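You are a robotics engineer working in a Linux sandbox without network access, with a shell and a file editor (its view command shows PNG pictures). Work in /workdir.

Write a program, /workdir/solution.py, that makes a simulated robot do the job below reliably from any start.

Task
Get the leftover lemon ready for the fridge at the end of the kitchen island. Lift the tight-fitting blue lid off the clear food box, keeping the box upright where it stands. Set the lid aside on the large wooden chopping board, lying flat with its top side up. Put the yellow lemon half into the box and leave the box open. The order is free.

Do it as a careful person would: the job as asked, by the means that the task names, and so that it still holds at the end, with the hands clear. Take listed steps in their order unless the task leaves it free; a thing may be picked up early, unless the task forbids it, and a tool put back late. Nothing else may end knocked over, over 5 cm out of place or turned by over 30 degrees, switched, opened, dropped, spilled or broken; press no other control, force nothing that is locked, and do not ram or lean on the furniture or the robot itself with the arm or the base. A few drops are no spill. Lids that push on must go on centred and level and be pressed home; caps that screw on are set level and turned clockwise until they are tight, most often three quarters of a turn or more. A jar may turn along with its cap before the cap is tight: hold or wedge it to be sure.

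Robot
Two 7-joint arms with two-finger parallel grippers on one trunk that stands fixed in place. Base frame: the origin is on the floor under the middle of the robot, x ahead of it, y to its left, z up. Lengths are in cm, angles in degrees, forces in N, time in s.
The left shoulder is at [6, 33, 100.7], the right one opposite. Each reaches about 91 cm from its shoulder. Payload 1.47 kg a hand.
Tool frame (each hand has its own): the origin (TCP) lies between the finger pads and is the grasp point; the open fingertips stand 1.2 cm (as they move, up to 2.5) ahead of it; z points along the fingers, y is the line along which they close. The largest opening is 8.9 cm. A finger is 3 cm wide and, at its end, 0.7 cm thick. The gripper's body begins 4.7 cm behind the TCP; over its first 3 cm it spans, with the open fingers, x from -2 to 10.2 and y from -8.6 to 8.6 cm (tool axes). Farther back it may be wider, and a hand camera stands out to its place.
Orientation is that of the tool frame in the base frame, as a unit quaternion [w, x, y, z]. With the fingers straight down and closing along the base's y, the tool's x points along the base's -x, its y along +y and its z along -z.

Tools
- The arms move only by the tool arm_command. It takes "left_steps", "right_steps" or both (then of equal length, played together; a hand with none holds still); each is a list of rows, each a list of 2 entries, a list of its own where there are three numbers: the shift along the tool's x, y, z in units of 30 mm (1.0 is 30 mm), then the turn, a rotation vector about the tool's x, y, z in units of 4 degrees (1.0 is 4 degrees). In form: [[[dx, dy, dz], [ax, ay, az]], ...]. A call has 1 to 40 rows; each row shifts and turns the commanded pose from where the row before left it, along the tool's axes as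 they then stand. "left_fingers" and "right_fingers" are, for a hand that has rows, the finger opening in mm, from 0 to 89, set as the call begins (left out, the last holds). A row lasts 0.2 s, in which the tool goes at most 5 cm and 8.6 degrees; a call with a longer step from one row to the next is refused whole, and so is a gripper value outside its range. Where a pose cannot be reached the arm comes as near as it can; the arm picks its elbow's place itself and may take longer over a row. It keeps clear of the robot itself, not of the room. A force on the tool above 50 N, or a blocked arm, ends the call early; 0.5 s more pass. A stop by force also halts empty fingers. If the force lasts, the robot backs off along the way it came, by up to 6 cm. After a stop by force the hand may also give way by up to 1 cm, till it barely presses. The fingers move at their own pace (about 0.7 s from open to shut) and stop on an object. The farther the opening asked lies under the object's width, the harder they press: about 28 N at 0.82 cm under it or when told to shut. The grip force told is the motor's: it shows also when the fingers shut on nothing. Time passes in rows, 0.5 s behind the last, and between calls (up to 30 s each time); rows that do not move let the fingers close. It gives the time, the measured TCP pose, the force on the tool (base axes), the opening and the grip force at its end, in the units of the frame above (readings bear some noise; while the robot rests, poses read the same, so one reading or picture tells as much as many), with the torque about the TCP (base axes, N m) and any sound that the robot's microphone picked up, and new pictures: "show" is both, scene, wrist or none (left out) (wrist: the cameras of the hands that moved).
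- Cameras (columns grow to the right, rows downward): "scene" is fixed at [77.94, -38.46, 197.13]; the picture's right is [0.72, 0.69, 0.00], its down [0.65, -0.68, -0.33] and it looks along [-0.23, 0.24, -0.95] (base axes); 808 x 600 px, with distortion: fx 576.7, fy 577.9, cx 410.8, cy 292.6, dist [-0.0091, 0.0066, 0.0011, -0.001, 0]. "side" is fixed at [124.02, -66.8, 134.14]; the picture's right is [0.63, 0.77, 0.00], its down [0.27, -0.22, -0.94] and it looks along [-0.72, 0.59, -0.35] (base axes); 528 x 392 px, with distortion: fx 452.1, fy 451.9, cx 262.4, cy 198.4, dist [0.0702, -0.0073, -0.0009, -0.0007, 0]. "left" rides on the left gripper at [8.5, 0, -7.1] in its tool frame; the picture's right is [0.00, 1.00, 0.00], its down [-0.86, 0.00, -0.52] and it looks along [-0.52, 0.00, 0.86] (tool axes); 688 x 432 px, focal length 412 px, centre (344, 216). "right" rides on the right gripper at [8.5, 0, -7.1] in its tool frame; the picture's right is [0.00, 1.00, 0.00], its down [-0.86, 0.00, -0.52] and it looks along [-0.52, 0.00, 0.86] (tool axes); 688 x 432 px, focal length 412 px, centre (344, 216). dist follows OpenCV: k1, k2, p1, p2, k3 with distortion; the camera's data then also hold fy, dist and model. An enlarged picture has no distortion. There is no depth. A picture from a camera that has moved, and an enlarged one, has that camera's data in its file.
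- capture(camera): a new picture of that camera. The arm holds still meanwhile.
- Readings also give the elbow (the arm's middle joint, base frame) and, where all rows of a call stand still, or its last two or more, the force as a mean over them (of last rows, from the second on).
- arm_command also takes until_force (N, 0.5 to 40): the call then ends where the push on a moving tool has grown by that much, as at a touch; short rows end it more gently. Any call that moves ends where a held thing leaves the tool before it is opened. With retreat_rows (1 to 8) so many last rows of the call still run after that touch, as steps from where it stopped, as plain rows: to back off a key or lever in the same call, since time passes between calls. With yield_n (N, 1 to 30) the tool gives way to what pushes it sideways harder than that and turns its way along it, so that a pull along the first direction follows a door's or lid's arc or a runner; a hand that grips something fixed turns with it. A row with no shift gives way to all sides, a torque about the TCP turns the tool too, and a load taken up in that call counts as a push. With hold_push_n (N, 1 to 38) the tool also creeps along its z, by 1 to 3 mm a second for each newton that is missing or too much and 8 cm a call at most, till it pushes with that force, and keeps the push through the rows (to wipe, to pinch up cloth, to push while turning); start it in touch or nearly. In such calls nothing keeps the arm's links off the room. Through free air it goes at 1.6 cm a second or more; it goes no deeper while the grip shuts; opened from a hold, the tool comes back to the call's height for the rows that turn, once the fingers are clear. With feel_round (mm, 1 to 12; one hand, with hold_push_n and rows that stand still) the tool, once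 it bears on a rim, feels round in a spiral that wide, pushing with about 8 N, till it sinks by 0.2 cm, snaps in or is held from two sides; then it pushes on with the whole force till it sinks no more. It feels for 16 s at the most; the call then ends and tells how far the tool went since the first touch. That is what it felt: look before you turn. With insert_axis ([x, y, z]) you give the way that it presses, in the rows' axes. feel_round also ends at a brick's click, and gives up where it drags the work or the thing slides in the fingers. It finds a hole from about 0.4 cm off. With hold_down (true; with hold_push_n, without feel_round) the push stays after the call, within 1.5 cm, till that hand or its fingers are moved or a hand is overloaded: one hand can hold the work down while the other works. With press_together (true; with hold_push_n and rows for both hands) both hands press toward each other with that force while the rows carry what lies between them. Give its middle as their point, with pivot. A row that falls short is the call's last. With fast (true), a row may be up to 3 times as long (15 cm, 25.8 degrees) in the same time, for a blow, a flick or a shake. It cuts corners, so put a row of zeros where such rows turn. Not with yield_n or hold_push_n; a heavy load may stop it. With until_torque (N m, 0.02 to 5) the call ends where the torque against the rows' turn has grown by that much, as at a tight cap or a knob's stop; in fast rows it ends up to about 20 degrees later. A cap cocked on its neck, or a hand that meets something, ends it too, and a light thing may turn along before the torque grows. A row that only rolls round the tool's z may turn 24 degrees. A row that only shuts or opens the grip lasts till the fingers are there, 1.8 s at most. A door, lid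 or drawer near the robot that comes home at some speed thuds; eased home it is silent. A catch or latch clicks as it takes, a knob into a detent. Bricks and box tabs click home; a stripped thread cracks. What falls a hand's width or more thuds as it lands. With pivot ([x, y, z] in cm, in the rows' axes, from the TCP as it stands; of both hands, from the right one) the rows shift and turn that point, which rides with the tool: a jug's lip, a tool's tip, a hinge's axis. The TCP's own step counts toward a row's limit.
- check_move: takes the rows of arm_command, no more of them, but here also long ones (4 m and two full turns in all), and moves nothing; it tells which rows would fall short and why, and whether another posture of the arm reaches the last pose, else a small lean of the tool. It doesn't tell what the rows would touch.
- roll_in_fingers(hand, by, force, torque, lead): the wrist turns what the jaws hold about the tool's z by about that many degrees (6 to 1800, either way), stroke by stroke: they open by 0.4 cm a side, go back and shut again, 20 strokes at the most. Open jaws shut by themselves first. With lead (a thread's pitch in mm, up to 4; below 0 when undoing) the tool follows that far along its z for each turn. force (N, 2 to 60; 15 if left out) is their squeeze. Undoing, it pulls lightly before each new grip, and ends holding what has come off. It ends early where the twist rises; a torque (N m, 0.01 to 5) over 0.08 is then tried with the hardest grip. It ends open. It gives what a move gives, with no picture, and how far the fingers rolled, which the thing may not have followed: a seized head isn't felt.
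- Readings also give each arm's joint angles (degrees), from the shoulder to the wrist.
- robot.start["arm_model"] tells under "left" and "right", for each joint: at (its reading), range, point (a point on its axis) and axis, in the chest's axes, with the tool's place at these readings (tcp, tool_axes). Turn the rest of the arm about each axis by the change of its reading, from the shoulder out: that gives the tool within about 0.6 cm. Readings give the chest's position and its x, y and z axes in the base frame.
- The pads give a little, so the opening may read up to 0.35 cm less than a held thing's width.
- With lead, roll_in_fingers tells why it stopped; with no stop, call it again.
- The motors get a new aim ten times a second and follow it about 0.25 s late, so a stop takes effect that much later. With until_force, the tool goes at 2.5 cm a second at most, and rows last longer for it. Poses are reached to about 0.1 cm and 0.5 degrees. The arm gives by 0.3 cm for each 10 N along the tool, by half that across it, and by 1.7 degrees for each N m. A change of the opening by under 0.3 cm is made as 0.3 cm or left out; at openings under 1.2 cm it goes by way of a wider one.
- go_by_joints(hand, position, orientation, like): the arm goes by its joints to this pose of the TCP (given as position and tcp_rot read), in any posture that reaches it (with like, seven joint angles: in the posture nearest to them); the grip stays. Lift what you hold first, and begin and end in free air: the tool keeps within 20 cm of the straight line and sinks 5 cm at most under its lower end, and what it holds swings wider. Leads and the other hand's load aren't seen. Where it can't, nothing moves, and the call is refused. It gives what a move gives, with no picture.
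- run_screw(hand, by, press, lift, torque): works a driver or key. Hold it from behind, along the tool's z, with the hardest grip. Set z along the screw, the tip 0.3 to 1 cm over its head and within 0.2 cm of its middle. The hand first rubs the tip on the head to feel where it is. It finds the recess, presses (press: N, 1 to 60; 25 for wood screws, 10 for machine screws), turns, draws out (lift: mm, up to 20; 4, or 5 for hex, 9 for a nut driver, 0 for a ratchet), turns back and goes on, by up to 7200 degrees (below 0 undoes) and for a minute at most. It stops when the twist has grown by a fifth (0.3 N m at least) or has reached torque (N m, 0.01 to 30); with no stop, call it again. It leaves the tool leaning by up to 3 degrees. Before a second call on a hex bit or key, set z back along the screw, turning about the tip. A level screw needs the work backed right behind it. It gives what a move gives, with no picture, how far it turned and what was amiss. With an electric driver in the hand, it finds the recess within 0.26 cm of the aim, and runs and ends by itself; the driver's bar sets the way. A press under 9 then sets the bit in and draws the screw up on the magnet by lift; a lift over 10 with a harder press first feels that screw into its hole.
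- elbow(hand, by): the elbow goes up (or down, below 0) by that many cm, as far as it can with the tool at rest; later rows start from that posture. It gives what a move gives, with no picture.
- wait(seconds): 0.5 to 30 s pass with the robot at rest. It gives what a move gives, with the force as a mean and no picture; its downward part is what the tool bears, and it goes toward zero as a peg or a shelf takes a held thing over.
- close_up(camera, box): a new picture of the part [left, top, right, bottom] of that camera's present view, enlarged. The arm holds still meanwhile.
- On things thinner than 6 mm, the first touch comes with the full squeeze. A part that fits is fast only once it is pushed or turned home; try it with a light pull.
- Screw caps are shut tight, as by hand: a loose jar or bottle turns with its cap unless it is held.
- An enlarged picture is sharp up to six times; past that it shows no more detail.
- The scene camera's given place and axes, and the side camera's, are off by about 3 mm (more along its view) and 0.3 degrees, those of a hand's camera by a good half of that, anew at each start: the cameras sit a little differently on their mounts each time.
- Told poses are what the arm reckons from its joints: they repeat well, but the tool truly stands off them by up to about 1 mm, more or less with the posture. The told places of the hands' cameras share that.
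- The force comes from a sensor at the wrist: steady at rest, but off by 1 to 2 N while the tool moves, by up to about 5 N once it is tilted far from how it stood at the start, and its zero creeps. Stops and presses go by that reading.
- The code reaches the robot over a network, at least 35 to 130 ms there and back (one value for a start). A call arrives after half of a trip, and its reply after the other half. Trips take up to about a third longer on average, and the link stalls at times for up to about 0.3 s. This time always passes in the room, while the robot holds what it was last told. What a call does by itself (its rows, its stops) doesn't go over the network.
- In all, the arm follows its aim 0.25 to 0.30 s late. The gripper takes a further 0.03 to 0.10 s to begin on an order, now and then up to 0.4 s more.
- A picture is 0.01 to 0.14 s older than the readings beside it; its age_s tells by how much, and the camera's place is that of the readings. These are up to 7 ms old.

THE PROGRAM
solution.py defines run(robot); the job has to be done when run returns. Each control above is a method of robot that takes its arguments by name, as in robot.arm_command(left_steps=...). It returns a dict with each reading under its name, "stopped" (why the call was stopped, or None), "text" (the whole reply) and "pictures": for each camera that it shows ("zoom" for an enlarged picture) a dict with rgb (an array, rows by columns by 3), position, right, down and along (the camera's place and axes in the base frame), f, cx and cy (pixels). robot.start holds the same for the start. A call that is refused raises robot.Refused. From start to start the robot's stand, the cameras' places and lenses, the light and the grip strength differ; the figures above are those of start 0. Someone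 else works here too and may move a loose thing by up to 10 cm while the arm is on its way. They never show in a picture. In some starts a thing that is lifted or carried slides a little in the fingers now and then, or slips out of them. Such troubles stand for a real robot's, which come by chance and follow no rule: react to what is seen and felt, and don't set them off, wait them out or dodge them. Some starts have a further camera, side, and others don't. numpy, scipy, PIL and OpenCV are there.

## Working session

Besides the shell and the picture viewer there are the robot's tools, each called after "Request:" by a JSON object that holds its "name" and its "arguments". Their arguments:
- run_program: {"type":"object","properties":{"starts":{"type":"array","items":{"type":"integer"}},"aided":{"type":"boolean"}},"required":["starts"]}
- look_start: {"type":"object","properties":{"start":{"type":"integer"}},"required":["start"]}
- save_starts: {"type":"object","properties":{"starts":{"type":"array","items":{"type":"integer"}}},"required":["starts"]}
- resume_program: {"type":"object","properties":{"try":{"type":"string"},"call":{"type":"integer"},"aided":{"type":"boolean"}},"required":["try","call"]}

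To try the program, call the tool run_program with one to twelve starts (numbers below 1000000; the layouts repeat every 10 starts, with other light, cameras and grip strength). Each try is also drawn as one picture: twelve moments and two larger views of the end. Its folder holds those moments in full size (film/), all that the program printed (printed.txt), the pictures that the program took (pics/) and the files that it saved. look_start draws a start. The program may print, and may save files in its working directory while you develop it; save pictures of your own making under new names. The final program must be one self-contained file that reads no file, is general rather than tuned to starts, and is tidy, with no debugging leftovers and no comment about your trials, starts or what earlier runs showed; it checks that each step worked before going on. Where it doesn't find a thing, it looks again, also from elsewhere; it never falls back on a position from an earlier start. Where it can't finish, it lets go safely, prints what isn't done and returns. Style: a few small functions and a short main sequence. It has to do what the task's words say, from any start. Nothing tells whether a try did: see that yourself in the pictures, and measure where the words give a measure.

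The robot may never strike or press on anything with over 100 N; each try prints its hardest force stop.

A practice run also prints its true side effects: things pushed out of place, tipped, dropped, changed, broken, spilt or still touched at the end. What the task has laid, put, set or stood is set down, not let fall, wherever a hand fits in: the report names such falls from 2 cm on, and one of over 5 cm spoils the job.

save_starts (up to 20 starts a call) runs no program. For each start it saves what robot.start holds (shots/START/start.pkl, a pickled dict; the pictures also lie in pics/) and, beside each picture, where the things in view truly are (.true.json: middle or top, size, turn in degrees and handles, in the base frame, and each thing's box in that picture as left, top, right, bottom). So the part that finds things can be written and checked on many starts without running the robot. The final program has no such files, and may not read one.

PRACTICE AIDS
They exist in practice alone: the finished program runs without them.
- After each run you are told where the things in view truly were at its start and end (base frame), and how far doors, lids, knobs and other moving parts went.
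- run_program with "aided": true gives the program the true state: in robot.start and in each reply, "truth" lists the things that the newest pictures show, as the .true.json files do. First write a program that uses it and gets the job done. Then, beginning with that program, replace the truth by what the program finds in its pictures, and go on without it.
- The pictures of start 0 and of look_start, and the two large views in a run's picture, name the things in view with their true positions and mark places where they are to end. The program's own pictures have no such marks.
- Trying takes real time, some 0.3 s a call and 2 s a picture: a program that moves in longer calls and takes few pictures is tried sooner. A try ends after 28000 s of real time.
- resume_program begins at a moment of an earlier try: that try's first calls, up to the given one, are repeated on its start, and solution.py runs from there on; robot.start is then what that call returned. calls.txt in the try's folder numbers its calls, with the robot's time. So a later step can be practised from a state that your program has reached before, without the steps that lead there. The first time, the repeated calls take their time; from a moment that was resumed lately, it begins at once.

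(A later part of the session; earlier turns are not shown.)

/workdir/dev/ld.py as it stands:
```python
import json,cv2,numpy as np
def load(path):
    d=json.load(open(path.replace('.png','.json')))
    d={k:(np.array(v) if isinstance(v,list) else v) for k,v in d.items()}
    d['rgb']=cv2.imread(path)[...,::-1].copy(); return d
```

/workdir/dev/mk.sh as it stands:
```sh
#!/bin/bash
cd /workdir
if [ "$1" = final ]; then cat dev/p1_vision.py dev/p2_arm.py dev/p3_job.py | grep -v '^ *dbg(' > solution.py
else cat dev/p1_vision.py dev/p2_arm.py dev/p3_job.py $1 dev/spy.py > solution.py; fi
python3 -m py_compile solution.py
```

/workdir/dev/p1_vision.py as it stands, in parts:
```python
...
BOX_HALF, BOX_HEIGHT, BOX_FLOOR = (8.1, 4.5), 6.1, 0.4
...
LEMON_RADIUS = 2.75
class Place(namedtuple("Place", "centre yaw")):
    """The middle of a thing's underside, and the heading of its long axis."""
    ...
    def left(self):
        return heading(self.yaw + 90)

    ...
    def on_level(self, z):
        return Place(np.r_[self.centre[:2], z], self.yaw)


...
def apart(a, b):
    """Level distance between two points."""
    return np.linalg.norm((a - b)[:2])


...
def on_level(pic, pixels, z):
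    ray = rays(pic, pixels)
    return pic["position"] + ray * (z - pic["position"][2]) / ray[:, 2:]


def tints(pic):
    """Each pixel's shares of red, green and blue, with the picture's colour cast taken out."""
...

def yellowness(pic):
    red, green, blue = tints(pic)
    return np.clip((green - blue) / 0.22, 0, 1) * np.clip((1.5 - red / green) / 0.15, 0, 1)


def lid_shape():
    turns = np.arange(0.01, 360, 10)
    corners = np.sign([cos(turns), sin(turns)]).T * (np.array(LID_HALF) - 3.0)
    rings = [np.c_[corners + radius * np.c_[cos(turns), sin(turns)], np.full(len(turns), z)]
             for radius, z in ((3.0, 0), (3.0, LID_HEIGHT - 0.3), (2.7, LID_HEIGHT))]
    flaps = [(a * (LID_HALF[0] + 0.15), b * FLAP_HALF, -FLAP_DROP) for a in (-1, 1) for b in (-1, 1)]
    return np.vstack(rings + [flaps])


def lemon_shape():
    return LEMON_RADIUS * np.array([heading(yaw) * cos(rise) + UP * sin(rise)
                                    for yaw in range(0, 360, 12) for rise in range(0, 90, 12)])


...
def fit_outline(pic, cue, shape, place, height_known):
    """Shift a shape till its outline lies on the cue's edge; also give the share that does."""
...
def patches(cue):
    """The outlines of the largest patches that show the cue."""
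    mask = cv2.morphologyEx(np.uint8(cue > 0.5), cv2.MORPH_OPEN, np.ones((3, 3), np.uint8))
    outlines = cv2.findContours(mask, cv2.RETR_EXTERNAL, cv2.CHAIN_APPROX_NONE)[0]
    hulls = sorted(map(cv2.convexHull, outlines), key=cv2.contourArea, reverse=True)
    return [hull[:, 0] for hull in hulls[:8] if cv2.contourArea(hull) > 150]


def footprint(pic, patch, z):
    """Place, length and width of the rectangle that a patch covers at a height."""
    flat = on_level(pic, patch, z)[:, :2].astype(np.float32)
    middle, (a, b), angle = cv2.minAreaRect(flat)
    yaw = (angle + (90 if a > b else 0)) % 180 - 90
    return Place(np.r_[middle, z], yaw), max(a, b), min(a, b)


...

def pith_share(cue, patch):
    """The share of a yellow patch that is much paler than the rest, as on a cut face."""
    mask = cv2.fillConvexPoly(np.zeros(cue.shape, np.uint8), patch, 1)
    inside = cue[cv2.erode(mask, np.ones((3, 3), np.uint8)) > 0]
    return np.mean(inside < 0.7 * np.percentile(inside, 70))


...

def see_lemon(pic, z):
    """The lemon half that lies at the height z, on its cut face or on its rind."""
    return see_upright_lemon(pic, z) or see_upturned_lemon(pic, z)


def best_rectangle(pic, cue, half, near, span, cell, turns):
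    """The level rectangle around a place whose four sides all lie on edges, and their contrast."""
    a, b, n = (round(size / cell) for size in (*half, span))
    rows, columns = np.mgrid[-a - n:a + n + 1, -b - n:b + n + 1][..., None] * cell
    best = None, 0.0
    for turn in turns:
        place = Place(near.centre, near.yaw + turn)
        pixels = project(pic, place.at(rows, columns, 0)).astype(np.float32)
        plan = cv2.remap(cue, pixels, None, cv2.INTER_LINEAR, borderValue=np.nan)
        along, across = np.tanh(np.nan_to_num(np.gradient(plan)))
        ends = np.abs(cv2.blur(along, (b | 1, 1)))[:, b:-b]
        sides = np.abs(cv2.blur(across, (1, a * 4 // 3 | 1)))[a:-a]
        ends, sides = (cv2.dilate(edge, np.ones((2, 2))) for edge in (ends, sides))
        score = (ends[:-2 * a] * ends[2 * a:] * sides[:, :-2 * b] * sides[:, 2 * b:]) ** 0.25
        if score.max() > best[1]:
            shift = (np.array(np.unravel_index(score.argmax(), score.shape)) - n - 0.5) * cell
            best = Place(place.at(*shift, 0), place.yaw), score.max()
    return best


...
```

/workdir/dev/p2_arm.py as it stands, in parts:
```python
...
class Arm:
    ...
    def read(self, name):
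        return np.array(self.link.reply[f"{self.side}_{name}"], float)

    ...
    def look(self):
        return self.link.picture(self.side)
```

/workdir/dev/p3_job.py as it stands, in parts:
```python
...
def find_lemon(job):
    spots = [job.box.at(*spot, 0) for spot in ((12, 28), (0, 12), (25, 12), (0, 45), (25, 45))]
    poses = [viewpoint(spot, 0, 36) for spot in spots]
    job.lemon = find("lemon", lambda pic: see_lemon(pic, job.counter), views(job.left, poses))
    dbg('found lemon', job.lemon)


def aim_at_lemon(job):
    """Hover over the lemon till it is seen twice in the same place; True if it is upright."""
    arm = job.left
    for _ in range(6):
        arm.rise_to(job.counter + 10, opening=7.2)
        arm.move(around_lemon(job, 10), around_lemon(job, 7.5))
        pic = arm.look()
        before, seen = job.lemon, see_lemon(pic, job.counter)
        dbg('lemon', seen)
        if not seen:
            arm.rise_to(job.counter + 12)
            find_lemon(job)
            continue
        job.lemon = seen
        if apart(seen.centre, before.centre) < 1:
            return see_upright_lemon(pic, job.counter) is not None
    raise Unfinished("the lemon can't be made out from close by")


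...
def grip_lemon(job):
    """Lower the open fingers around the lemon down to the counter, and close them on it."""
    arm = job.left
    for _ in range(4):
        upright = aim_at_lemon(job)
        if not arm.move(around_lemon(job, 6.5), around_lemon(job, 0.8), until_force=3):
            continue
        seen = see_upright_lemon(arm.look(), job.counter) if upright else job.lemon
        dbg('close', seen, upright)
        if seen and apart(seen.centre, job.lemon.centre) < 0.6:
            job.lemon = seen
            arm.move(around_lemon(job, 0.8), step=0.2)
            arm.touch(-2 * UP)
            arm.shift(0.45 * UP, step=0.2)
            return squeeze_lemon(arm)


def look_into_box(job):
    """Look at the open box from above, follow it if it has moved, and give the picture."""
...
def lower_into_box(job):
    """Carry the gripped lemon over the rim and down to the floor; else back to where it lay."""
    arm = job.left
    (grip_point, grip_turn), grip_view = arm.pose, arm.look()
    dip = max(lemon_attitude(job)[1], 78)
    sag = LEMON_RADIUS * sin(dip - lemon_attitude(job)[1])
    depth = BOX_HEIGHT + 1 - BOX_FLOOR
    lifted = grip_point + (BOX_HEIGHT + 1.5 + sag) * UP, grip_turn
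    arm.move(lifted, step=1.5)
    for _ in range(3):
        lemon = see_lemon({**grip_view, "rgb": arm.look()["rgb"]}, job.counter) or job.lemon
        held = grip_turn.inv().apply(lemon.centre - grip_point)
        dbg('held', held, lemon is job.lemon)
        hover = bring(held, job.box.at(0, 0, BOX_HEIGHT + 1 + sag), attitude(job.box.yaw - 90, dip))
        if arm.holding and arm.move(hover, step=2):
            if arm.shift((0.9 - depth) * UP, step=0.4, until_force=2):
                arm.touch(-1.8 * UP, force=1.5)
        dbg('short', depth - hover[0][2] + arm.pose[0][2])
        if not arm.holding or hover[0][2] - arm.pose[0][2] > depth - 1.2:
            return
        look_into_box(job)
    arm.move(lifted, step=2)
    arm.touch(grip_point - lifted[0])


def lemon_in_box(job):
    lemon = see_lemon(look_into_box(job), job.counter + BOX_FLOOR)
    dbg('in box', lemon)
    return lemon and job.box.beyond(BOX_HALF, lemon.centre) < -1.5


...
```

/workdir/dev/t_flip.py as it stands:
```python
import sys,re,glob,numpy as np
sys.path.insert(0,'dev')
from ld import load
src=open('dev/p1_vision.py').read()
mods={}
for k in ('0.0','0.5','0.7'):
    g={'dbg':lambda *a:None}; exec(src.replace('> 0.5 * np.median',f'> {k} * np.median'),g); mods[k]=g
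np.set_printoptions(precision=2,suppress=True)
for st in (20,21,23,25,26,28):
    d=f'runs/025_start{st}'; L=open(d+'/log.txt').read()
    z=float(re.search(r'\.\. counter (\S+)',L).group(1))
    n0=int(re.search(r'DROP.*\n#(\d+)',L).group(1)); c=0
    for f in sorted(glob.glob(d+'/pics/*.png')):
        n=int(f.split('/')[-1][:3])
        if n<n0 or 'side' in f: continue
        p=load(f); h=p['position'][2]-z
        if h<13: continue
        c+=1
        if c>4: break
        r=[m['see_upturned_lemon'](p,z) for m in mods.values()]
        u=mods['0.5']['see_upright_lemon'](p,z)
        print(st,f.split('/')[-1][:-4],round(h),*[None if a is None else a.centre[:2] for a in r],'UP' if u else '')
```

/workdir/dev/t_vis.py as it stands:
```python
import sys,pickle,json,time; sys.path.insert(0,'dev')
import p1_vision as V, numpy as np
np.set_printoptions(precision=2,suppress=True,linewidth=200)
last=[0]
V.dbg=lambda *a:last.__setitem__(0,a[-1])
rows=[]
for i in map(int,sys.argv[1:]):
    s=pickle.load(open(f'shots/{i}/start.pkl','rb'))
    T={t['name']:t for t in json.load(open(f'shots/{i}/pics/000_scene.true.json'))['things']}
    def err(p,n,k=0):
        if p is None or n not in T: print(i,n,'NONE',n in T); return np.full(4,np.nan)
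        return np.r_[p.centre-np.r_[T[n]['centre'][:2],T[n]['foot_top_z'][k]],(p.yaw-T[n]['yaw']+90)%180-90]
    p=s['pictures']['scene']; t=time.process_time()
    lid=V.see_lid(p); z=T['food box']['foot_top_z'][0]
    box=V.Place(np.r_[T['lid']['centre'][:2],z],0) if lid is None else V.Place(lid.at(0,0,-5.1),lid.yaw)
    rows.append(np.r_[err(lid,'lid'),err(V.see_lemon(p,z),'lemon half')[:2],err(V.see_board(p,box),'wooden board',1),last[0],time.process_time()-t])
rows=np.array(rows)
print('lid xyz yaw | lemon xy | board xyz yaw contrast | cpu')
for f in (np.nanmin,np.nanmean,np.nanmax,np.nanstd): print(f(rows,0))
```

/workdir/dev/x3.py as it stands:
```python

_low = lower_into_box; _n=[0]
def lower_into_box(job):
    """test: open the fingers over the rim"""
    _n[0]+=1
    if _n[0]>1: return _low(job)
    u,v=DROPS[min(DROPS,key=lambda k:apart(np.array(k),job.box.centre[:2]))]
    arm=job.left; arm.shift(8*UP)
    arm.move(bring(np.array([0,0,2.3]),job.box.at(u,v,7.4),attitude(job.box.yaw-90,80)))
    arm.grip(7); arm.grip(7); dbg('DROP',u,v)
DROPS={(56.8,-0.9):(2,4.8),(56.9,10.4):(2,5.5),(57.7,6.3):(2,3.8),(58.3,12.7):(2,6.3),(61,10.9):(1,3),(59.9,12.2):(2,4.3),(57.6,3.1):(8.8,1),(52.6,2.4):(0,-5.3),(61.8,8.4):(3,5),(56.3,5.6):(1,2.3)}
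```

```bash
cd /workdir && python3 - <<'EOF'
p='dev/p1_vision.py'; s=open(p).read()
a=s.index('def pith_share'); b=s.index('def see_lemon')
s=s[:a]+'''def inside(image, patch):
    mask = cv2.fillConvexPoly(np.zeros(image.shape, np.uint8), patch, 1)
    return image[cv2.erode(mask, np.ones((3, 3), np.uint8)) > 0]


def lemon_patches(pic, cue, z):
    """The patches, with their places, that have the lemon's size and are yellow, not orange."""
    red, green, _ = tints(pic)
    for patch in patches(cue):
        place, length, width = footprint(pic, patch, z + 1)
        dbg('rg', 2.5 < width and 4 < length < 8 and np.median(inside(red / green, patch)))
        if 2.5 < width and 4 < length < 8 and np.median(inside(red / green, patch)) < 1.35:
            yield patch, place.on_level(z)


def see_upright_lemon(pic, z):
    """The lemon half on its cut face: a dome that shows no pale pith."""
    cue, found = yellowness(pic), []
    for patch, place in lemon_patches(pic, cue, z):
        shades = inside(cue, patch)
        if np.mean(shades < 0.7 * np.percentile(shades, 70)) < 0.15:
            found.append(fit_outline(pic, cue, lemon_shape(), place, True))
    place, share = max(found, key=lambda fit: fit[1], default=(None, 0))
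    return place if share > 0.3 else None


def see_upturned_lemon(pic, z):
    """The lemon half on its rind: a paler patch, once the lines of pith are filled in."""
    pith = int(0.6 * pic["f"] / (pic["position"][2] - z)) | 1
    lit = pic["rgb"][..., 0] > 0.5 * np.median(pic["rgb"][..., 0])
    cue = cv2.morphologyEx(1.6 * yellowness(pic) * lit, cv2.MORPH_CLOSE, np.ones((pith, pith)))
    for patch, _ in lemon_patches(pic, cue, z):
        middle = on_level(pic, cv2.minEnclosingCircle(patch)[0], z + LEMON_RADIUS)[0]
        return Place(middle, 0).on_level(z)
    return None


'''+s[b:]
open(p,'w').write(s)
EOF
cat > dev/t_rg.py <<'EOF'
import sys,re,glob,numpy as np
sys.path.insert(0,'dev')
from ld import load
v=[]
g={'dbg':lambda *a:v.append(a[1]) if a[0]=='rg' and a[1] else None}; exec(open('dev/p1_vision.py').read(),g)
for d in sorted(glob.glob('runs/02[45]_*')):
    L=open(d+'/log.txt').read(); z=float(re.search(r'\.\. counter (\S+)',L).group(1)); v.clear()
    for f in sorted(glob.glob(d+'/pics/*left.png'))[3:9]:
        g['see_upright_lemon'](load(f),z)
    print(d[5:],' '.join('%.2f'%x for x in v),end=' | ')
EOF
python3 dev/t_rg.py; echo; sed -i "/dbg('rg'/d" dev/p1_vision.py; sed -i "s/('0.0','0.5','0.7')/('0.5',)/" dev/t_flip.py; python3 dev/t_flip.py | tr '\n' ';'; python3 dev/t_vis.py $(seq 0 39) | tail -5
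```

```text
024_start1 1.28 1.27 1.30 1.33 1.33 | 024_start11 1.14 1.15 1.16 1.13 | 024_start12 1.12 1.13 1.12 1.14 1.14 | 024_start13 1.16 1.17 1.18 1.14 | 024_start14 1.30 1.33 1.32 1.33 | 024_start15 1.31 1.32 1.32 1.29 | 024_start16 1.17 1.18 1.19 1.19 | 024_start17 1.18 1.19 1.19 1.17 | 024_start18 1.12 1.13 1.13 | 024_start19 1.32 1.32 1.32 | 024_start20 1.21 1.24 1.25 1.26 | 024_start3 1.17 1.18 1.19 1.19 | 025_start20 1.21 1.25 1.25 | 025_start21 1.11 1.10 1.11 1.05 | 025_start22 1.10 1.11 1.10 1.11 | 025_start23 1.09 1.08 1.11 | 025_start24 1.15 1.16 1.02 | 025_start25 1.10 1.10 | 025_start26 1.18 1.19 | 025_start27 1.23 1.24 1.23 | 025_start28 1.25 1.25 | 025_start29 1.10 1.10 0.97 | 
20 088_left 32 [61.84 10.43] ;20 089_scene 110 [61.44 10.34] ;20 092_left 17 [61.68  9.85] ;20 098_left 17 [61.68  9.8 ] ;21 088_left 32 [55.95 20.05] UP;21 089_scene 109 [ 13.98 -46.14] UP;21 092_left 17 [56.13 19.72] ;21 095_left 17 [56.14 19.57] ;23 088_left 32 [59.23 22.04] ;23 089_scene 113 [59.33 22.55] UP;23 092_left 17 [59.33 21.77] ;23 095_left 17 [59.3  21.74] ;25 086_left 32 [59.77 20.41] ;25 087_scene 112 [59.88 20.32] UP;25 090_left 17 [59.87 20.17] ;25 095_scene 112 [59.73 20.03] UP;26 087_left 32 [69.35  2.32] ;26 088_scene 110 None ;26 090_left 34 [69.23  3.48] ;26 092_left 34 [69.48  2.68] ;28 091_left 19 [77.26 36.55] UP;28 113_left 32 [64.26 17.6 ] ;28 114_scene 115 [64.53 17.61] ;28 117_left 17 [64.27 17.58] ;lid xyz yaw | lemon xy | board xyz yaw contrast | cpu
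[-1.15 -0.54 -3.01 -0.77 -0.89 -1.77 -1.18 -1.02 -3.01 -0.77  0.26  0.29]
[-0.19  0.3  -1.33  0.31  0.03  0.22 -0.12 -0.13 -1.35  0.31  0.33  0.33]
[1.54 1.44 0.08 1.03 1.06 1.98 1.38 1.14 0.08 1.03 0.38 0.4 ]
[0.54 0.48 0.65 0.35 0.43 0.63 0.57 0.54 0.65 0.35 0.03 0.02]
```

```bash
cd /workdir && python3 - <<'EOF'
p='dev/p1_vision.py'; s=open(p).read()
a=s.index('def yellowness'); b=s.index('def lid_shape')
s=s[:a]+'''def orangeness(pic):
    red, green, blue = tints(pic)
    return red - green - 0.42 * (green - blue)


def yellowness(pic):
    _, green, blue = tints(pic)
    return np.clip((green - blue) / 0.22, 0, 1) * np.clip((0.07 - orangeness(pic)) / 0.04, 0, 1)


'''+s[b:]
a=s.index('def lemon_patches'); b=s.index('def best_rectangle')
s=s[:a]+'''def lemon_patches(pic, cue, box):
    """Lemon-sized patches on the counter around the box that aren't orange, with their places."""
    for patch in patches(cue):
        place, length, width = footprint(pic, patch, box.centre[2] + 1)
        fits = 2.5 < width and 4 < length < 8 and apart(place.centre, box.centre) < 55
        dbg('rg', fits and np.median(inside(orangeness(pic), patch)))
        if fits and np.median(inside(orangeness(pic), patch)) < 0.035:
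            yield patch, place.on_level(box.centre[2])


def see_upright_lemon(pic, box):
    """The lemon half on its cut face: a dome that shows no pale pith."""
    cue, found = yellowness(pic), []
    for patch, place in lemon_patches(pic, cue, box):
        shades = inside(cue, patch)
        if np.mean(shades < 0.7 * np.percentile(shades, 70)) < 0.15:
            found.append(fit_outline(pic, cue, lemon_shape(), place, True))
    place, share = max(found, key=lambda fit: fit[1], default=(None, 0))
    return place if share > 0.3 else None


def see_upturned_lemon(pic, box):
    """The lemon half on its rind: a paler patch, once the lines of pith are filled in."""
    z = box.centre[2]
    pith = int(0.6 * pic["f"] / (pic["position"][2] - z)) | 1
    lit = pic["rgb"][..., 0] > 0.5 * np.median(pic["rgb"][..., 0])
    cue = cv2.morphologyEx(1.6 * yellowness(pic) * lit, cv2.MORPH_CLOSE, np.ones((pith, pith)))
    found = [Place(on_level(pic, cv2.minEnclosingCircle(patch)[0], z + LEMON_RADIUS)[0], 0)
             for patch, _ in lemon_patches(pic, cue, box)]
    place = min(found, key=lambda place: apart(place.centre, box.centre), default=None)
    return place and place.on_level(z)


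def see_lemon(pic, box):
    return see_upright_lemon(pic, box) or see_upturned_lemon(pic, box)


'''+s[b:]
open(p,'w').write(s)
p='dev/p3_job.py'; s=open(p).read()
s=s.replace('see_lemon(pic, job.counter)','see_lemon(pic, job.box)').replace('see_upright_lemon(pic, job.counter)','see_upright_lemon(pic, job.box)').replace('see_upright_lemon(arm.look(), job.counter)','see_upright_lemon(arm.look(), job.box)').replace('["rgb"]}, job.counter)','["rgb"]}, job.box)').replace('see_lemon(look_into_box(job), job.counter + BOX_FLOOR)','see_lemon(look_into_box(job), job.box)')
open(p,'w').write(s)
EOF
grep -n "see_lemon\|see_up" dev/p3_job.py dev/t_vis.py
sed -i "s/g\['see_upright_lemon'\](load(f),z)/g['see_upright_lemon'](load(f),g['Place'](np.array([57,5,z]),0))/; s/%.2f/%.3f/; s/' '.join('%.3f'%x for x in v)/'%.3f'%max(v),len(v)/" dev/t_rg.py
sed -i "s/](p,z)/](p,mods['0.5']['Place'](np.array([57,5,z]),0))/g" dev/t_flip.py
python3 dev/t_rg.py; echo; sed -i "/dbg('rg'/d" dev/p1_vision.py;  python3 dev/t_flip.py | tr '\n' ';'
```

```text
dev/p3_job.py:288:    job.lemon = find("lemon", lambda pic: see_lemon(pic, job.box), views(job.left, poses))
dev/p3_job.py:299:        before, seen = job.lemon, see_lemon(pic, job.box)
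dev/p3_job.py:307:            return see_upright_lemon(pic, job.box) is not None
dev/p3_job.py:330:        seen = see_upright_lemon(arm.look(), job.box) if upright else job.lemon
dev/p3_job.py:363:        lemon = see_lemon({**grip_view, "rgb": arm.look()["rgb"]}, job.box) or job.lemon
dev/p3_job.py:379:    lemon = see_lemon(look_into_box(job), job.box)
dev/t_vis.py:16:    rows.append(np.r_[err(lid,'lid'),err(V.see_lemon(p,z),'lemon half')[:2],err(V.see_board(p,box),'wooden board',1),last[0],time.process_time()-t])
024_start1 0.013 5 | 024_start11 -0.056 4 | 024_start12 -0.089 5 | 024_start13 -0.050 4 | 024_start14 0.007 3 | 024_start15 0.012 4 | 024_start16 -0.065 4 | 024_start17 -0.035 4 | 024_start18 -0.093 3 | 024_start19 0.013 3 | 024_start20 -0.016 4 | 024_start3 -0.024 4 | 025_start20 -0.027 3 | 025_start21 -0.050 4 | 025_start22 -0.081 4 | 025_start23 -0.087 3 | 025_start24 -0.061 3 | 025_start25 -0.070 2 | 025_start26 -0.025 2 | 025_start27 -0.039 3 | 025_start28 -0.009 2 | 025_start29 -0.091 3 | 
20 088_left 32 [61.84 10.43] ;20 089_scene 110 [61.44 10.34] ;20 092_left 17 [61.68  9.85] ;20 098_left 17 [61.68  9.8 ] ;21 088_left 32 [55.95 20.05] UP;21 089_scene 109 [55.94 21.03] UP;21 092_left 17 [56.13 19.72] ;21 095_left 17 [56.14 19.57] ;23 088_left 32 [59.23 22.04] ;23 089_scene 113 [59.33 22.55] UP;23 092_left 17 [59.33 21.77] ;23 095_left 17 [59.3  21.74] ;25 086_left 32 [59.77 20.41] ;25 087_scene 112 [59.88 20.32] UP;25 090_left 17 [59.87 20.17] ;25 095_scene 112 [59.73 20.03] UP;26 087_left 32 [69.35  2.32] ;26 088_scene 110 None ;26 090_left 34 [69.23  3.48] ;26 092_left 34 [69.48  2.68] ;28 091_left 19 [77.26 36.55] UP;28 113_left 32 [64.26 17.6 ] ;28 114_scene 115 [64.53 17.61] ;28 117_left 17 [64.27 17.58] ;
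```

```bash
cd /workdir && python3 - <<'EOF'
p='dev/p1_vision.py'; s=open(p).read()
s=s.replace('(0.07 - orangeness(pic))','(0.08 - orangeness(pic))')
s=s.replace('''    """Lemon-sized patches on the counter around the box that aren't orange, with their places."""''','''    """The lemon-sized patches on the counter around the box, with their places."""''')
s=s.replace('''        fits = 2.5 < width and 4 < length < 8 and apart(place.centre, box.centre) < 55
        if fits and np.median(inside(orangeness(pic), patch)) < 0.035:
''','''        if 2.5 < width and 4 < length < 8 and apart(place.centre, box.centre) < 55:
''')
s=s.replace('''             for patch, _ in lemon_patches(pic, cue, box)]
''','''             for patch, _ in lemon_patches(pic, cue, box)
             if np.median(inside(orangeness(pic), patch)) < 0.03]
''')
open(p,'w').write(s)
EOF
sed -i 's/V.see_lemon(p,z)/V.see_lemon(p,box.on_level(z))/' dev/t_vis.py; python3 dev/t_vis.py $(seq 0 39) | tail -5;  python3 dev/t_flip.py | grep scene | tr '\n' ';'; dev/mk.sh dev/x3.py
```

```text
lid xyz yaw | lemon xy | board xyz yaw contrast | cpu
[-1.15 -0.54 -3.01 -0.77 -0.89 -1.77 -1.18 -1.02 -3.01 -0.77  0.26  0.3 ]
[-0.19  0.3  -1.33  0.31  0.03  0.22 -0.12 -0.13 -1.35  0.31  0.33  0.34]
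[1.54 1.44 0.08 1.03 1.06 1.98 1.38 1.14 0.08 1.03 0.38 0.39]
[0.54 0.48 0.65 0.35 0.43 0.63 0.57 0.54 0.65 0.35 0.03 0.03]
20 089_scene 110 [61.44 10.34] ;21 089_scene 109 [55.94 21.03] UP;23 089_scene 113 [59.33 22.55] UP;25 087_scene 112 [59.88 20.32] UP;25 095_scene 112 [59.73 20.03] UP;26 088_scene 110 None ;28 114_scene 115 [64.53 17.61] ;
```

Request:
{"name": "run_program", "arguments": {"starts": [20,25,26,30,31,32,33,34,37,38,39]}}

```text
start 20: the program ran to its end; ended at 271 s after 195 calls; force stops 0; side effects: none; picture: runs/026_start20/film.png
truly, at the start (base frame, cm): food box middle [56.8, -0.9, 94.3], turned 177.0 degrees; lid middle [56.8, -0.9, 97.2], turned 177.0 degrees; wooden board middle [55.9, -36.9, 92.3], turned 177.0 degrees; lemon half middle [73.2, 26.3, 92.7], turned 87.0 degrees
truly, at the end (base frame, cm): food box middle [57.0, -0.8, 94.3], turned 177.0 degrees; lid middle [55.4, -37.2, 95.3], turned 176.0 degrees; wooden board middle [55.9, -36.9, 92.3], turned 177.0 degrees; lemon half middle [56.7, -0.9, 93.1], turned 27.0 degrees; orange half middle [90.7, 15.3, 93.1], turned 87.0 degrees
Done: the lid lies on the board and the lemon is in the open box.

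start 25: the program ran to its end; ended at 238 s after 174 calls; force stops 0; side effects: none; picture: runs/026_start25/film.png
truly, at the start (base frame, cm): food box middle [59.9, 12.2, 93.6], turned -176.0 degrees; lid middle [59.9, 12.2, 96.6], turned -176.0 degrees; wooden board middle [63.7, -23.6, 91.7], turned -176.0 degrees; lemon half middle [72.7, 41.3, 92.1], turned 94.0 degrees
truly, at the end (base frame, cm): food box middle [60.2, 12.6, 93.7], turned -176.0 degrees; lid middle [64.1, -23.5, 94.7], turned -176.0 degrees; wooden board middle [63.7, -23.6, 91.7], turned -176.0 degrees; lemon half middle [60.0, 13.3, 92.5], turned -85.0 degrees; orange half middle [91.5, 32.7, 92.5], turned 94.0 degrees
Done: the lid lies on the board and the lemon is in the open box.

start 26: the program ran to its end; ended at 153 s after 96 calls; force stops 0; side effects: none; picture: runs/026_start26/film.png
truly, at the start (base frame, cm): food box middle [57.6, 3.1, 95.1], turned 177.0 degrees; lid middle [57.6, 3.1, 98.0], turned 177.0 degrees; wooden board middle [56.9, -32.9, 93.2], turned 177.0 degrees; lemon half middle [73.9, 30.4, 93.5], turned 87.0 degrees
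truly, at the end (base frame, cm): food box middle [57.8, 3.2, 95.1], turned 177.0 degrees; lid middle [56.1, -33.4, 96.1], turned 177.0 degrees; wooden board middle [56.9, -32.9, 93.2], turned 177.0 degrees; lemon half middle [57.5, 3.2, 94.2], turned 99.0 degrees; orange half middle [91.4, 19.5, 93.9], turned 87.0 degrees
Done: the lid lies on the board and the lemon is in the open box.

start 30: the program ran to its end; ended at 142 s after 91 calls; force stops 0; side effects: none; picture: runs/026_start30/film.png
truly, at the start (base frame, cm): food box middle [56.8, -0.9, 94.3], turned 177.0 degrees; lid middle [56.8, -0.9, 97.2], turned 177.0 degrees; wooden board middle [55.9, -36.9, 92.3], turned 177.0 degrees; lemon half middle [73.2, 26.3, 92.7], turned 87.0 degrees
truly, at the end (base frame, cm): food box middle [56.9, -1.0, 94.3], turned 177.0 degrees; lid middle [55.8, -37.6, 95.3], turned 177.0 degrees; wooden board middle [55.9, -36.9, 92.3], turned 177.0 degrees; lemon half middle [56.5, -0.5, 93.4], turned 105.0 degrees; orange half middle [90.7, 15.3, 93.1], turned 87.0 degrees
Done: the lid lies on the board and the lemon is in the open box.

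start 31: the program ran to its end; ended at 142 s after 94 calls; force stops 0; side effects: none; picture: runs/026_start31/film.png
truly, at the start (base frame, cm): food box middle [56.9, 10.4, 94.7], turned -177.0 degrees; lid middle [56.9, 10.4, 97.7], turned -177.0 degrees; wooden board middle [60.1, -25.5, 92.8], turned -177.0 degrees; lemon half middle [70.2, 39.2, 93.2], turned 93.0 degrees
truly, at the end (base frame, cm): food box middle [57.1, 10.5, 94.8], turned -177.0 degrees; lid middle [59.7, -26.6, 95.8], turned -177.0 degrees; wooden board middle [60.1, -25.5, 92.8], turned -177.0 degrees; lemon half middle [57.0, 11.3, 93.9], turned -96.0 degrees; orange half middle [88.8, 30.3, 93.6], turned 93.0 degrees
Done: the lid lies on the board and the lemon is in the open box.

start 32: the program ran to its end; ended at 108 s after 68 calls; force stops 0; side effects: none; picture: runs/026_start32/film.png
truly, at the start (base frame, cm): food box middle [57.7, 6.3, 94.4], turned -178.0 degrees; lid middle [57.7, 6.3, 97.3], turned -178.0 degrees; wooden board middle [60.0, -29.6, 92.5], turned -178.0 degrees; lemon half middle [71.7, 34.8, 92.8], turned 92.0 degrees
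truly, at the end (base frame, cm): food box middle [57.9, 5.7, 94.4], turned -179.0 degrees; lid middle [60.3, -27.5, 95.4], turned -177.0 degrees; wooden board middle [60.0, -29.6, 92.5], turned -178.0 degrees; lemon half middle [59.9, 4.9, 93.2], turned 0.0 degrees; orange half middle [90.1, 25.5, 93.2], turned 92.0 degrees
Done: the lid lies on the board and the lemon is in the open box.

start 33: the program ran to its end; ended at 150 s after 94 calls; force stops 0; side effects: none; picture: runs/026_start33/film.png
truly, at the start (base frame, cm): food box middle [58.3, 12.7, 94.6], turned -176.0 degrees; lid middle [58.3, 12.7, 97.5], turned -176.0 degrees; wooden board middle [61.8, -23.1, 92.7], turned -176.0 degrees; lemon half middle [71.3, 41.7, 93.0], turned 94.0 degrees
truly, at the end (base frame, cm): food box middle [58.6, 12.9, 94.6], turned -176.0 degrees; lid middle [62.1, -23.6, 95.6], turned -176.0 degrees; wooden board middle [61.8, -23.1, 92.7], turned -176.0 degrees; lemon half middle [58.0, 13.0, 93.4], turned 13.0 degrees; orange half middle [89.9, 33.0, 93.4], turned 94.0 degrees
Done: the lid lies on the board and the lemon is in the open box.

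start 34: the program ran to its end; ended at 110 s after 69 calls; force stops 0; side effects: none; picture: runs/026_start34/film.png
truly, at the start (base frame, cm): food box middle [61.1, 10.9, 94.8], turned -175.0 degrees; lid middle [61.1, 10.9, 97.7], turned -175.0 degrees; wooden board middle [65.3, -24.9, 92.9], turned -175.0 degrees; lemon half middle [73.5, 40.1, 93.3], turned 95.0 degrees
truly, at the end (base frame, cm): food box middle [61.3, 10.8, 94.8], turned -175.0 degrees; lid middle [66.1, -24.8, 95.8], turned -175.0 degrees; wooden board middle [65.3, -24.9, 92.9], turned -175.0 degrees; lemon half middle [61.9, 10.0, 93.7], turned 5.0 degrees; orange half middle [92.3, 31.8, 93.7], turned 95.0 degrees
truly, parts that move: island towel cabinet top drawer slides from 0 (shut) to 408 (open) mm: 51.1 at the start, 51.1 to 51.1 on the way, 51.1 at the end
Done: the lid lies on the board and the lemon is in the open box.

start 37: the program ran to its end; ended at 145 s after 96 calls; force stops 0; side effects: none; picture: runs/026_start37/film.png
truly, at the start (base frame, cm): food box middle [52.6, 2.4, 94.4], turned 177.0 degrees; lid middle [52.6, 2.4, 97.3], turned 177.0 degrees; wooden board middle [51.5, -33.6, 92.5], turned 177.0 degrees; lemon half middle [69.3, 29.4, 92.8], turned 87.0 degrees
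truly, at the end (base frame, cm): food box middle [52.8, 2.4, 94.4], turned 176.0 degrees; lid middle [50.1, -33.1, 95.4], turned 176.0 degrees; wooden board middle [51.5, -33.6, 92.5], turned 177.0 degrees; lemon half middle [53.4, 2.9, 93.5], turned 44.0 degrees; orange half middle [86.6, 18.4, 93.2], turned 87.0 degrees
truly, parts that move: island towel cabinet top drawer slides from 0 (shut) to 408 (open) mm: 58.4 at the start, 58.4 to 58.4 on the way, 58.4 at the end
Done: the lid lies on the board and the lemon is in the open box.

start 38: the program ran to its end; ended at 144 s after 94 calls; force stops 0; side effects: none; picture: runs/026_start38/film.png
truly, at the start (base frame, cm): food box middle [61.8, 8.4, 94.0], turned -179.0 degrees; lid middle [61.8, 8.4, 96.9], turned -179.0 degrees; wooden board middle [63.2, -27.5, 92.1], turned -179.0 degrees; lemon half middle [76.4, 36.6, 92.4], turned 91.0 degrees
truly, at the end (base frame, cm): food box middle [62.0, 8.5, 94.0], turned -180.0 degrees; lid middle [63.6, -28.1, 95.0], turned 180.0 degrees; wooden board middle [63.2, -27.5, 92.1], turned -179.0 degrees; lemon half middle [62.2, 9.7, 93.1], turned -101.0 degrees; orange half middle [94.6, 26.8, 92.8], turned 91.0 degrees
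Done: the lid lies on the board and the lemon is in the open box.

start 39: the program ran to its end; ended at 145 s after 92 calls; force stops 0; side effects: none; picture: runs/026_start39/film.png
truly, at the start (base frame, cm): food box middle [56.3, 5.6, 93.6], turned -177.0 degrees; lid middle [56.3, 5.6, 96.5], turned -177.0 degrees; wooden board middle [59.1, -30.3, 91.7], turned -177.0 degrees; lemon half middle [69.9, 34.3, 92.0], turned 93.0 degrees
truly, at the end (base frame, cm): food box middle [56.6, 5.7, 93.6], turned -177.0 degrees; lid middle [59.2, -30.2, 94.6], turned -177.0 degrees; wooden board middle [59.1, -30.3, 91.7], turned -177.0 degrees; lemon half middle [56.2, 5.4, 92.4], turned 31.0 degrees; orange half middle [88.3, 25.3, 92.4], turned 93.0 degrees
truly, parts that move: island towel cabinet top drawer slides from 0 (shut) to 408 (open) mm: 0 at the start, 0 to 0 on the way, 0 at the end
Done: the lid lies on the board and the lemon is in the open box.
```

```bash
cd /workdir && python3 dev/rep.py 026; grep -n "DROP" -A75 runs/026_start20/log.txt | grep -v "left_fingers=[3-6]" | sed 's/ M\[[^]]*\]//; s/Place(centre=array//' | cut -c1-130 | head -60
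```

```text
20: w-3.63 pop lidT b0.74 l sq13/0.36 LOST#66L+2.7s b0.75 l sq13/0.40 LOST#93L+3.6s s7.02 b0.73 l sq12/0.38 LOST#116L+1.6s heldX s6.58 b0.74 l sq12/0.34 LOST#140L+1.9s heldX s7.13 b0.74 l sq12/0.38 LOST#166L+4.1s s6.92 b0.76 l sq12/0.34 s0.01 b0.75 Done
25: w-3.80 pop lidT b0.91 l sq11/0.46 b0.90 l l sq12/0.50 LOST#91L+1.8s heldX s7.18 b0.89 l l sq10/0.40 LOST#116L+1.7s heldX s7.24 b0.88 #124 t172.8 cmd  | L [90.! NONE l sq11/0.45 heldX s7.15 b0.86 l l sq11/0.44 s-0.00 b0.87 Done
26: w-3.90 pop lidT b0.80 l sq12/0.44 #69 t108.9 cmd  | L [66.3! b0.75 l sq10/0.47 s-0.00 b0.75 Done
30: w-3.76 pop lidT b0.88 l sq11/0.33 b0.87 l sq10/0.36 s-0.03 b0.86 Done
31: w-3.86 pop lidT b0.70 l sq12/0.38 b0.69 l sq10/0.41 s-0.02 b0.69 Done
32: w-3.82 pop LOST#32R+8.3s lidT b0.81 l sq11/0.44 b0.82 b0.79 Done
33: w-3.84 pop lidT b0.80 l sq11/0.47 b0.77 l sq10/0.42 s-0.00 b0.78 Done
34: w-3.66 pop lidT b0.77 l sq11/0.42 b0.82 Done
37: w-3.84 pop lidT b0.89 l sq12/0.38 b0.86 l l sq11/0.45 s-0.02 b0.84 Done
38: w-3.97 pop lidT b0.84 l sq12/0.43 b0.84 l sq10/0.48 s0.02 b0.88 Done
39: w-3.79 pop lidT b0.87 l sq12/0.33 LOST#62L+4.2s b0.86 l sq12/0.35 s0.00 b0.87 Done
83:.. DROP 2 4.8
84-#69 t104.4 cmd left_fingers=82.0 | L [68.81 19.69 101.51] F[0.3 -0.1 0.2] g8.2/0.1
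85-#70 t105.4 cmd  | L [68.87 19.74 103.36] F[0.4 0.5 0.5] g8.2/0.1
86-#71 t108.0 cmd  | L [57.3 8.49 113.12] F[-0.2 -0.3 0.3] g8.2/0.1
87-#72 t-1.0 capture camera=left
88-.. open box ([57.02, -0.58, 97.38]), yaw=-2.9450224295684237) 0.7522093
89-.. in box None
90-#73 t-1.0 capture camera=scene
91-#74 t111.9 cmd left_fingers=89.0 | L [58.52 26.63 114.43] F[0.1 -0.3 0.3] g8.88/0.0
92-#75 t-1.0 capture camera=left
93-.. found lemon ([71.26, 23.22, 91.28]), yaw=1.0818780185382326)
94-#76 t113.0 cmd left_fingers=72.0 | L [58.53 26.61 114.43] F[0.0 -0.2 0.3] g7.2/0.0
95-#77 t115.2 cmd  | L [71.1 23.18 101.11] F[-0.1 0.1 1.3] g7.2/0.1
96-#78 t-1.0 capture camera=left
97-.. lemon ([71.22, 23.3 , 91.28]), yaw=-5.270848647646419)
98-#79 t118.6 cmd until_force=3 | L [71.08 23.27 94.42] F[-0.1 0.3 0.5] g7.2/0.0
99-#80 t-1.0 capture camera=left
100-.. close ([71.22, 23.25, 91.28]), yaw=-13.272451054962575) True
101-#81 t119.5 cmd  | L [71.1 23.18 94.4] F[0.0 0.1 0.4] g7.2/0.0
102-#82 t122.8 cmd until_force=2.0 | L [71.12 23.22 93.15] F[-0.5 0.0 0.9] g7.2/0.4 STOP row 13 (left hand): touch; the commanded 
103-#83 t123.9 cmd  | L [71.08 23.21 93.6] F[-0.4 0.0 0.2] g7.2/0.0
110-.. squeeze 12.7 0.39523809523809383
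111-#90 t-1.0 capture camera=left
112-#91 t133.7 cmd  | L [71.03 23.22 101.24] F[-0.4 0.1 -0.4] g5.07/12.7
113-#92 t-1.0 capture camera=left
114-.. held [ 0.02 -0.11  2.37] False
115-#93 t135.4 cmd  | L [65.92 14.78 101.06] F[0.1 0.0 0.3] g4.68/0.1 STOP row 6 (left hand): the held thing left the tool
116-.. short 7.019899379008791
118-#95 t137.8 cmd  | L [65.92 14.79 103.31] F[-0.3 0.1 -0.1] g5.88/0.0
119-#96 t140.2 cmd  | L [57.31 8.57 113.15] F[0.2 0.1 -0.3] g5.88/0.1
120-#97 t-1.0 capture camera=left
121-.. open box ([57.01, -0.78, 97.38]), yaw=-2.9450224295684237) 0.7340512
122-.. in box None
123-#98 t-1.0 capture camera=scene
124-#99 t144.2 cmd left_fingers=89.0 | L [58.57 26.58 114.46] F[0.0 0.0 0.2] g8.88/0.0
125-#100 t-1.0 capture camera=left
126-.. found lemon ([68.19, 17.96, 91.28]), yaw=-50.62410094577784)
127-#101 t145.5 cmd left_fingers=72.0 | L [58.57 26.6 114.47] F[0.1 0.1 0.4] g7.17/0.1
128-#102 t147.9 cmd  | L [68.15 17.91 101.06] F[-0.2 -0.1 0.5] g7.17/0.0
129-#103 t-1.0 capture camera=left
130-.. lemon ([68.15, 18.08, 91.28]), yaw=-11.041576204894463)
131-#104 t151.4 cmd until_force=3 | L [68.09 18.04 94.36] F[-0.4 0.3 0.4] g7.17/0.1
132-#105 t-1.0 capture camera=left
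133-.. close ([68.16, 18.08, 91.28]), yaw=-11.253011478848538) True
134-#106 t152.3 cmd  | L [68.09 18.05 94.37] F[-0.4 0.2 0.3] g7.17/0.0
135-#107 t155.5 cmd until_force=2.0 | L [68.12 18.02 93.06] F[-0.3 0.2 1.3] g7.17/0.4 STOP row 13 (left hand): touch; the commande
136-#108 t156.7 cmd  | L [68.09 18.05 93.52] F[-0.2 0.1 0.2] g7.17/0.2
143-.. squeeze 12.2 0.3795238095238078
144-#115 t-1.0 capture camera=left
145-#116 t165.8 cmd  | L [68.1 18.14 100.53] F[0.0 0.3 0.5] g4.65/0.1 STOP row 6 (left hand): the held thing left the tool
146-#117 t-1.0 capture camera=left
147-.. held [ 0.06 -0.06  2.27] True
148-.. short 6.580562344042249
150-#119 t168.3 cmd  | L [68.05 18.17 103.23] F[0.1 -0.1 0.1] g5.85/0.1
151-#120 t171.4 cmd  | L [57.31 8.54 113.08] F[-0.2 -0.3 -0.2] g5.85/0.1
152-#121 t-1.0 capture camera=left
153-.. open box ([57.01, -0.78, 97.38]), yaw=-2.9450224295684237) 0.74187386
154-.. in box None
155-#122 t-1.0 capture camera=scene
156-#123 t175.5 cmd left_fingers=89.0 | L [58.5 26.66 114.47] F[-0.1 0.4 0.5] g8.85/0.0
```

```bash
cd /workdir && grep "^\.\. \(close\|squeeze\|held\|found\|lemon\|in box\|DROP\)\|left the tool\|REACH" runs/026_start25/log.txt | sed 's/ M\[[^]]*\]//; s/Place(centre=array//; s/, yaw=[^)]*//' | cut -c1-120; python3 - <<'EOF'
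import glob,re,collections
R=collections.defaultdict(list)
for d in sorted(glob.glob('runs/0*_start*')):
    try: L=open(d+'/log.txt').read().split('\n')
    except: continue
    run=d[5:8]; st=int(d.split('start')[1]); o=''
    for l in L:
        if l.startswith('.. squeeze'): o+='g'
        if 'left the tool' in l and 'fingers' not in l: o+='L' if '| L' in l else 'R'
        if l.startswith('.. DROP'): o+='d'
    if o: R[st].append(run+':'+o)
for k in sorted(R): print(k,' '.join(R[k]))
EOF
```

```text
.. found lemon ([73.44, 41.3 , 90.64]))
.. lemon ([72.79, 41.5 , 90.64]))
.. close ([72.87, 41.41, 90.64])) True
.. squeeze 10.7 0.4590476190476185
.. DROP 2 4.3
.. in box ([59.74, 22.38, 90.64]))
.. found lemon ([60.36, 23.31, 90.64]))
.. lemon ([59.92, 22.03, 90.64]))
.. lemon ([59.96, 22.02, 90.64]))
.. close ([59.96, 22.02, 90.64])) False
.. squeeze 11.6 0.49952380952380704
#91 t134.2 cmd  | L [60.0 21.92 100.56] F[-0.2 0.1 -0.5] g4.12/0.1 STOP row 6 (left hand): the held thing left the tool
.. held [-0.09  0.15  2.34] True
.. in box ([64.17, 22.82, 90.64]))
.. found lemon ([65.  , 23.67, 90.64]))
.. lemon ([64.35, 22.53, 90.64]))
.. lemon ([64.27, 22.5 , 90.64]))
.. close ([64.27, 22.5 , 90.64])) False
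.. squeeze 9.6 0.40380952380952184
#116 t163.6 cmd  | L [64.23 22.44 100.59] F[-0.4 -0.4 0.0] g4.24/0.1 STOP row 6 (left hand): the held thing left the too
.. held [-0.02 -0.01  2.31] True
.. in box ([61.84, 22.9 , 90.64]))
.. found lemon ([92.98, 33.22, 90.64]))
#124 t172.8 cmd  | L [90.88 32.91 103.19] F[-0.2 0.1 -0.9] g7.24/0.0 REACH
.. lemon None
.. found lemon ([62.36, 22.91, 90.64]))
.. lemon ([62.06, 22.32, 90.64]))
.. close ([62.06, 22.32, 90.64])) False
.. squeeze 10.8 0.44714285714285573
.. held [-0.09 -0.06  2.27] True
.. in box ([60.99, 22.81, 90.64]))
.. found lemon ([61.65, 23.66, 90.64]))
.. lemon ([61.07, 22.43, 90.64]))
.. lemon ([61.07, 22.25, 90.64]))
.. close ([61.07, 22.25, 90.64])) False
.. squeeze 10.6 0.442380952380951
.. held [ 0.26 -0.16  2.3 ] False
.. in box ([60.11, 13.11, 90.64]))
0 008:R 009:R 013:R 022:d 023:d
1 015:R 022:d 023:d 024:gLg
2 022:d 023:dR
3 015:LL 022:d 023:d 024:gL
4 022:d 023:d
5 022:d 023:d
6 022:d 023:dRRR
7 022:d 023:d
8 015:RR 022:d 023:dR
9 022:d 023:d
11 015:L 020:LR 024:g
12 010:R 015:LL 019:LR 024:Rg
13 024:gLg
14 024:gLgLgLg
15 024:g
16 024:g
17 024:g
18 024:gLg
19 024:Rg
20 024:gL 025:gd 026:gLdgLgLgLgLg
21 025:gdg
22 025:gLdg
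23 025:gdg
24 025:gd
25 025:gd 026:gdgLgLgg
26 025:gd 026:gdg
27 025:gLdgLg
28 025:Rgdg
29 025:gd
30 026:gdg
31 026:gdg
32 026:Rgd
33 026:gdg
34 026:gd
37 026:gdg
38 026:gdg
39 026:gLdg
```

```bash
cd /workdir && python3 - <<'EOF'
import glob,re
for d in sorted(glob.glob('runs/02[456]_start*')):
    o='';on=False
    for l in open(d+'/log.txt'):
        if l.startswith('.. squeeze'): on=True; o+=' |%s'%l.split()[2]; continue
        if on and ('left_fingers' in l): on=False
        if on and '| L' in l:
            m=re.search(r'g([\d.]+)/([\d.]+)',l); o+=' '+m.group(2)
            if 'left the tool' in l: o+='L'+re.search(r'row (\d+)',l).group(1); on=False
    if 'L' in o or any(abs(float(a)-float(b))>1.5 for s in o.split('|') for a,b in zip(s.split(),s.split()[1:])): print(d[5:],o)
EOF
grep -h -B3 -A3 "left the tool" runs/025_start22/log.txt runs/025_start27/log.txt | sed 's/ M\[[^]]*\]//' | cut -c1-130 | head -40
```

```text
024_start1  |10.6 0.0L6 |10.3 9.3 9.2 5.1 5.0
024_start11  |13.1 13.7 8.4 8.4 8.4
024_start13  |11.5 11.6 0.1L10 |10.7 12.1 11.1 11.0 11.5
024_start14  |13.0 12.6 0.0L7 |13.0 0.0L6 |11.7 0.1L5 |13.3 12.5 12.9 13.1 16.0
024_start16  |11.5 12.2 5.8 5.8 5.0
024_start18  |11.1 11.2 0.1L7 |8.7 9.0 9.6 9.7 9.4
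024_start20  |10.1 10.8 0.0L15
024_start3  |11.8 11.7 11.7 0.0L4
025_start21  |11.3 11.4 11.0 |10.4 10.4 10.8 10.2 14.6
025_start22  |10.2 0.0L3 |10.0 9.7 9.9 10.0 9.7
025_start25  |9.9 10.6 5.4
025_start27  |9.9 0.0L3 |9.7 9.5 0.1L6 |13.3 12.8 13.0 12.2 12.6
026_start20  |13.2 12.6 0.1L5 |12.7 12.7 0.1L6 |12.2 0.1L6 |12.5 0.1L6 |11.6 11.8 0.1L8 |11.6 12.2 11.6 11.8 11.6
026_start25  |10.7 10.9 10.1 |11.6 0.1L6 |9.6 0.1L6 |10.8 0.0 |10.6 10.6 10.9 10.9 11.0
026_start39  |11.7 12.3 0.0L12 |12.1 11.8 11.8 12.2 12.1
#60 t92.2 cmd left_fingers=55.9 | L [71.4 34.86 93.87] F[0.0 0.0 -0.1] g5.68/0.0
#61 t93.6 cmd left_fingers=48.7 | L [71.4 34.85 93.9] F[-0.1 0.1 2.2] g5.24/10.2
.. squeeze 10.2 0.3695238095238089
#62 t95.0 cmd  | L [71.39 34.85 101.81] F[0.0 0.0 0.0] g4.83/0.0 STOP row 3 (left hand): the held thing left the tool
        lemon half ([71.8 34.9 92.8] 94.0 0)
#63 t98.4 cmd  | L [59.5 10.56 100.97] F[0.1 0.0 -0.1] g4.83/0.1
#64 t99.8 cmd left_fingers=70.0 | L [59.51 10.56 100.97] F[0.2 0.2 -0.2] g7.04/0.1
--
#59 t98.3 cmd left_fingers=55.9 | L [69.41 29.24 93.55] F[0.1 0.3 -0.3] g5.69/0.0
#60 t100.3 cmd left_fingers=49.9 | L [69.41 29.24 93.57] F[0.0 0.5 2.5] g5.33/9.9
.. squeeze 9.9 0.34047619047618927
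#61 t101.8 cmd  | L [69.37 29.18 101.51] F[-0.1 0.1 -0.1] g4.92/0.0 STOP row 3 (left hand): the held thing left the tool
        lemon half ([69.1 29.3 92.9] 87.0 0)
#62 t105.1 cmd  | L [52.35 -2.61 101.24] F[-0.2 -0.2 -0.1] g4.92/0.0
#63 t106.9 cmd left_fingers=70.0 | L [52.31 -2.64 101.23] F[-0.4 -0.2 -0.3] g7.0/0.1
--
#84 t136.1 cmd  | L [77.55 32.09 93.77] F[-0.1 -0.1 -0.3] g7.2/0.0
#85 t137.6 cmd left_fingers=59.0 | L [77.55 32.09 93.76] F[-0.3 -0.1 -0.1] g5.92/0.2
#86 t138.8 cmd left_fingers=55.9 | L [77.55 32.09 93.77] F[-0.3 0.0 -0.2] g5.59/0.2
#87 t140.7 cmd left_fingers=52.8 | L [77.54 32.1 93.79] F[0.0 -0.3 0.0] g5.35/2.6 STOP row 3 (left hand): the held thing left the 
        lemon half ([77.7 32.2 92.9] 87.0 0)
#88 t141.9 cmd left_fingers=49.7 | L [77.54 32.1 93.8] F[0.1 -0.2 0.0] g5.24/8.9
#89 t143.8 cmd left_fingers=52.8 | L [77.53 32.11 93.8] F[0.1 -0.1 0.0] g5.35/2.8
--
        lemon half ([77.7 32.1 100.7] 87.0 0)
#93 t-1.0 capture camera=left
.. held [-0.31  0.05  2.27] True
#94 t149.8 cmd  | L [70.46 23.59 101.44] F[-0.1 0.2 0.1] g4.75/0.1 STOP row 6 (left hand): the held thing left the tool
        lemon half ([73.1 26.6 92.9] 70.0 0)
.. short 7.038027781466624
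#95 t151.2 cmd left_fingers=59.5 | L [70.46 23.58 101.46] F[-0.2 0.3 -0.4] g5.96/0.0
```

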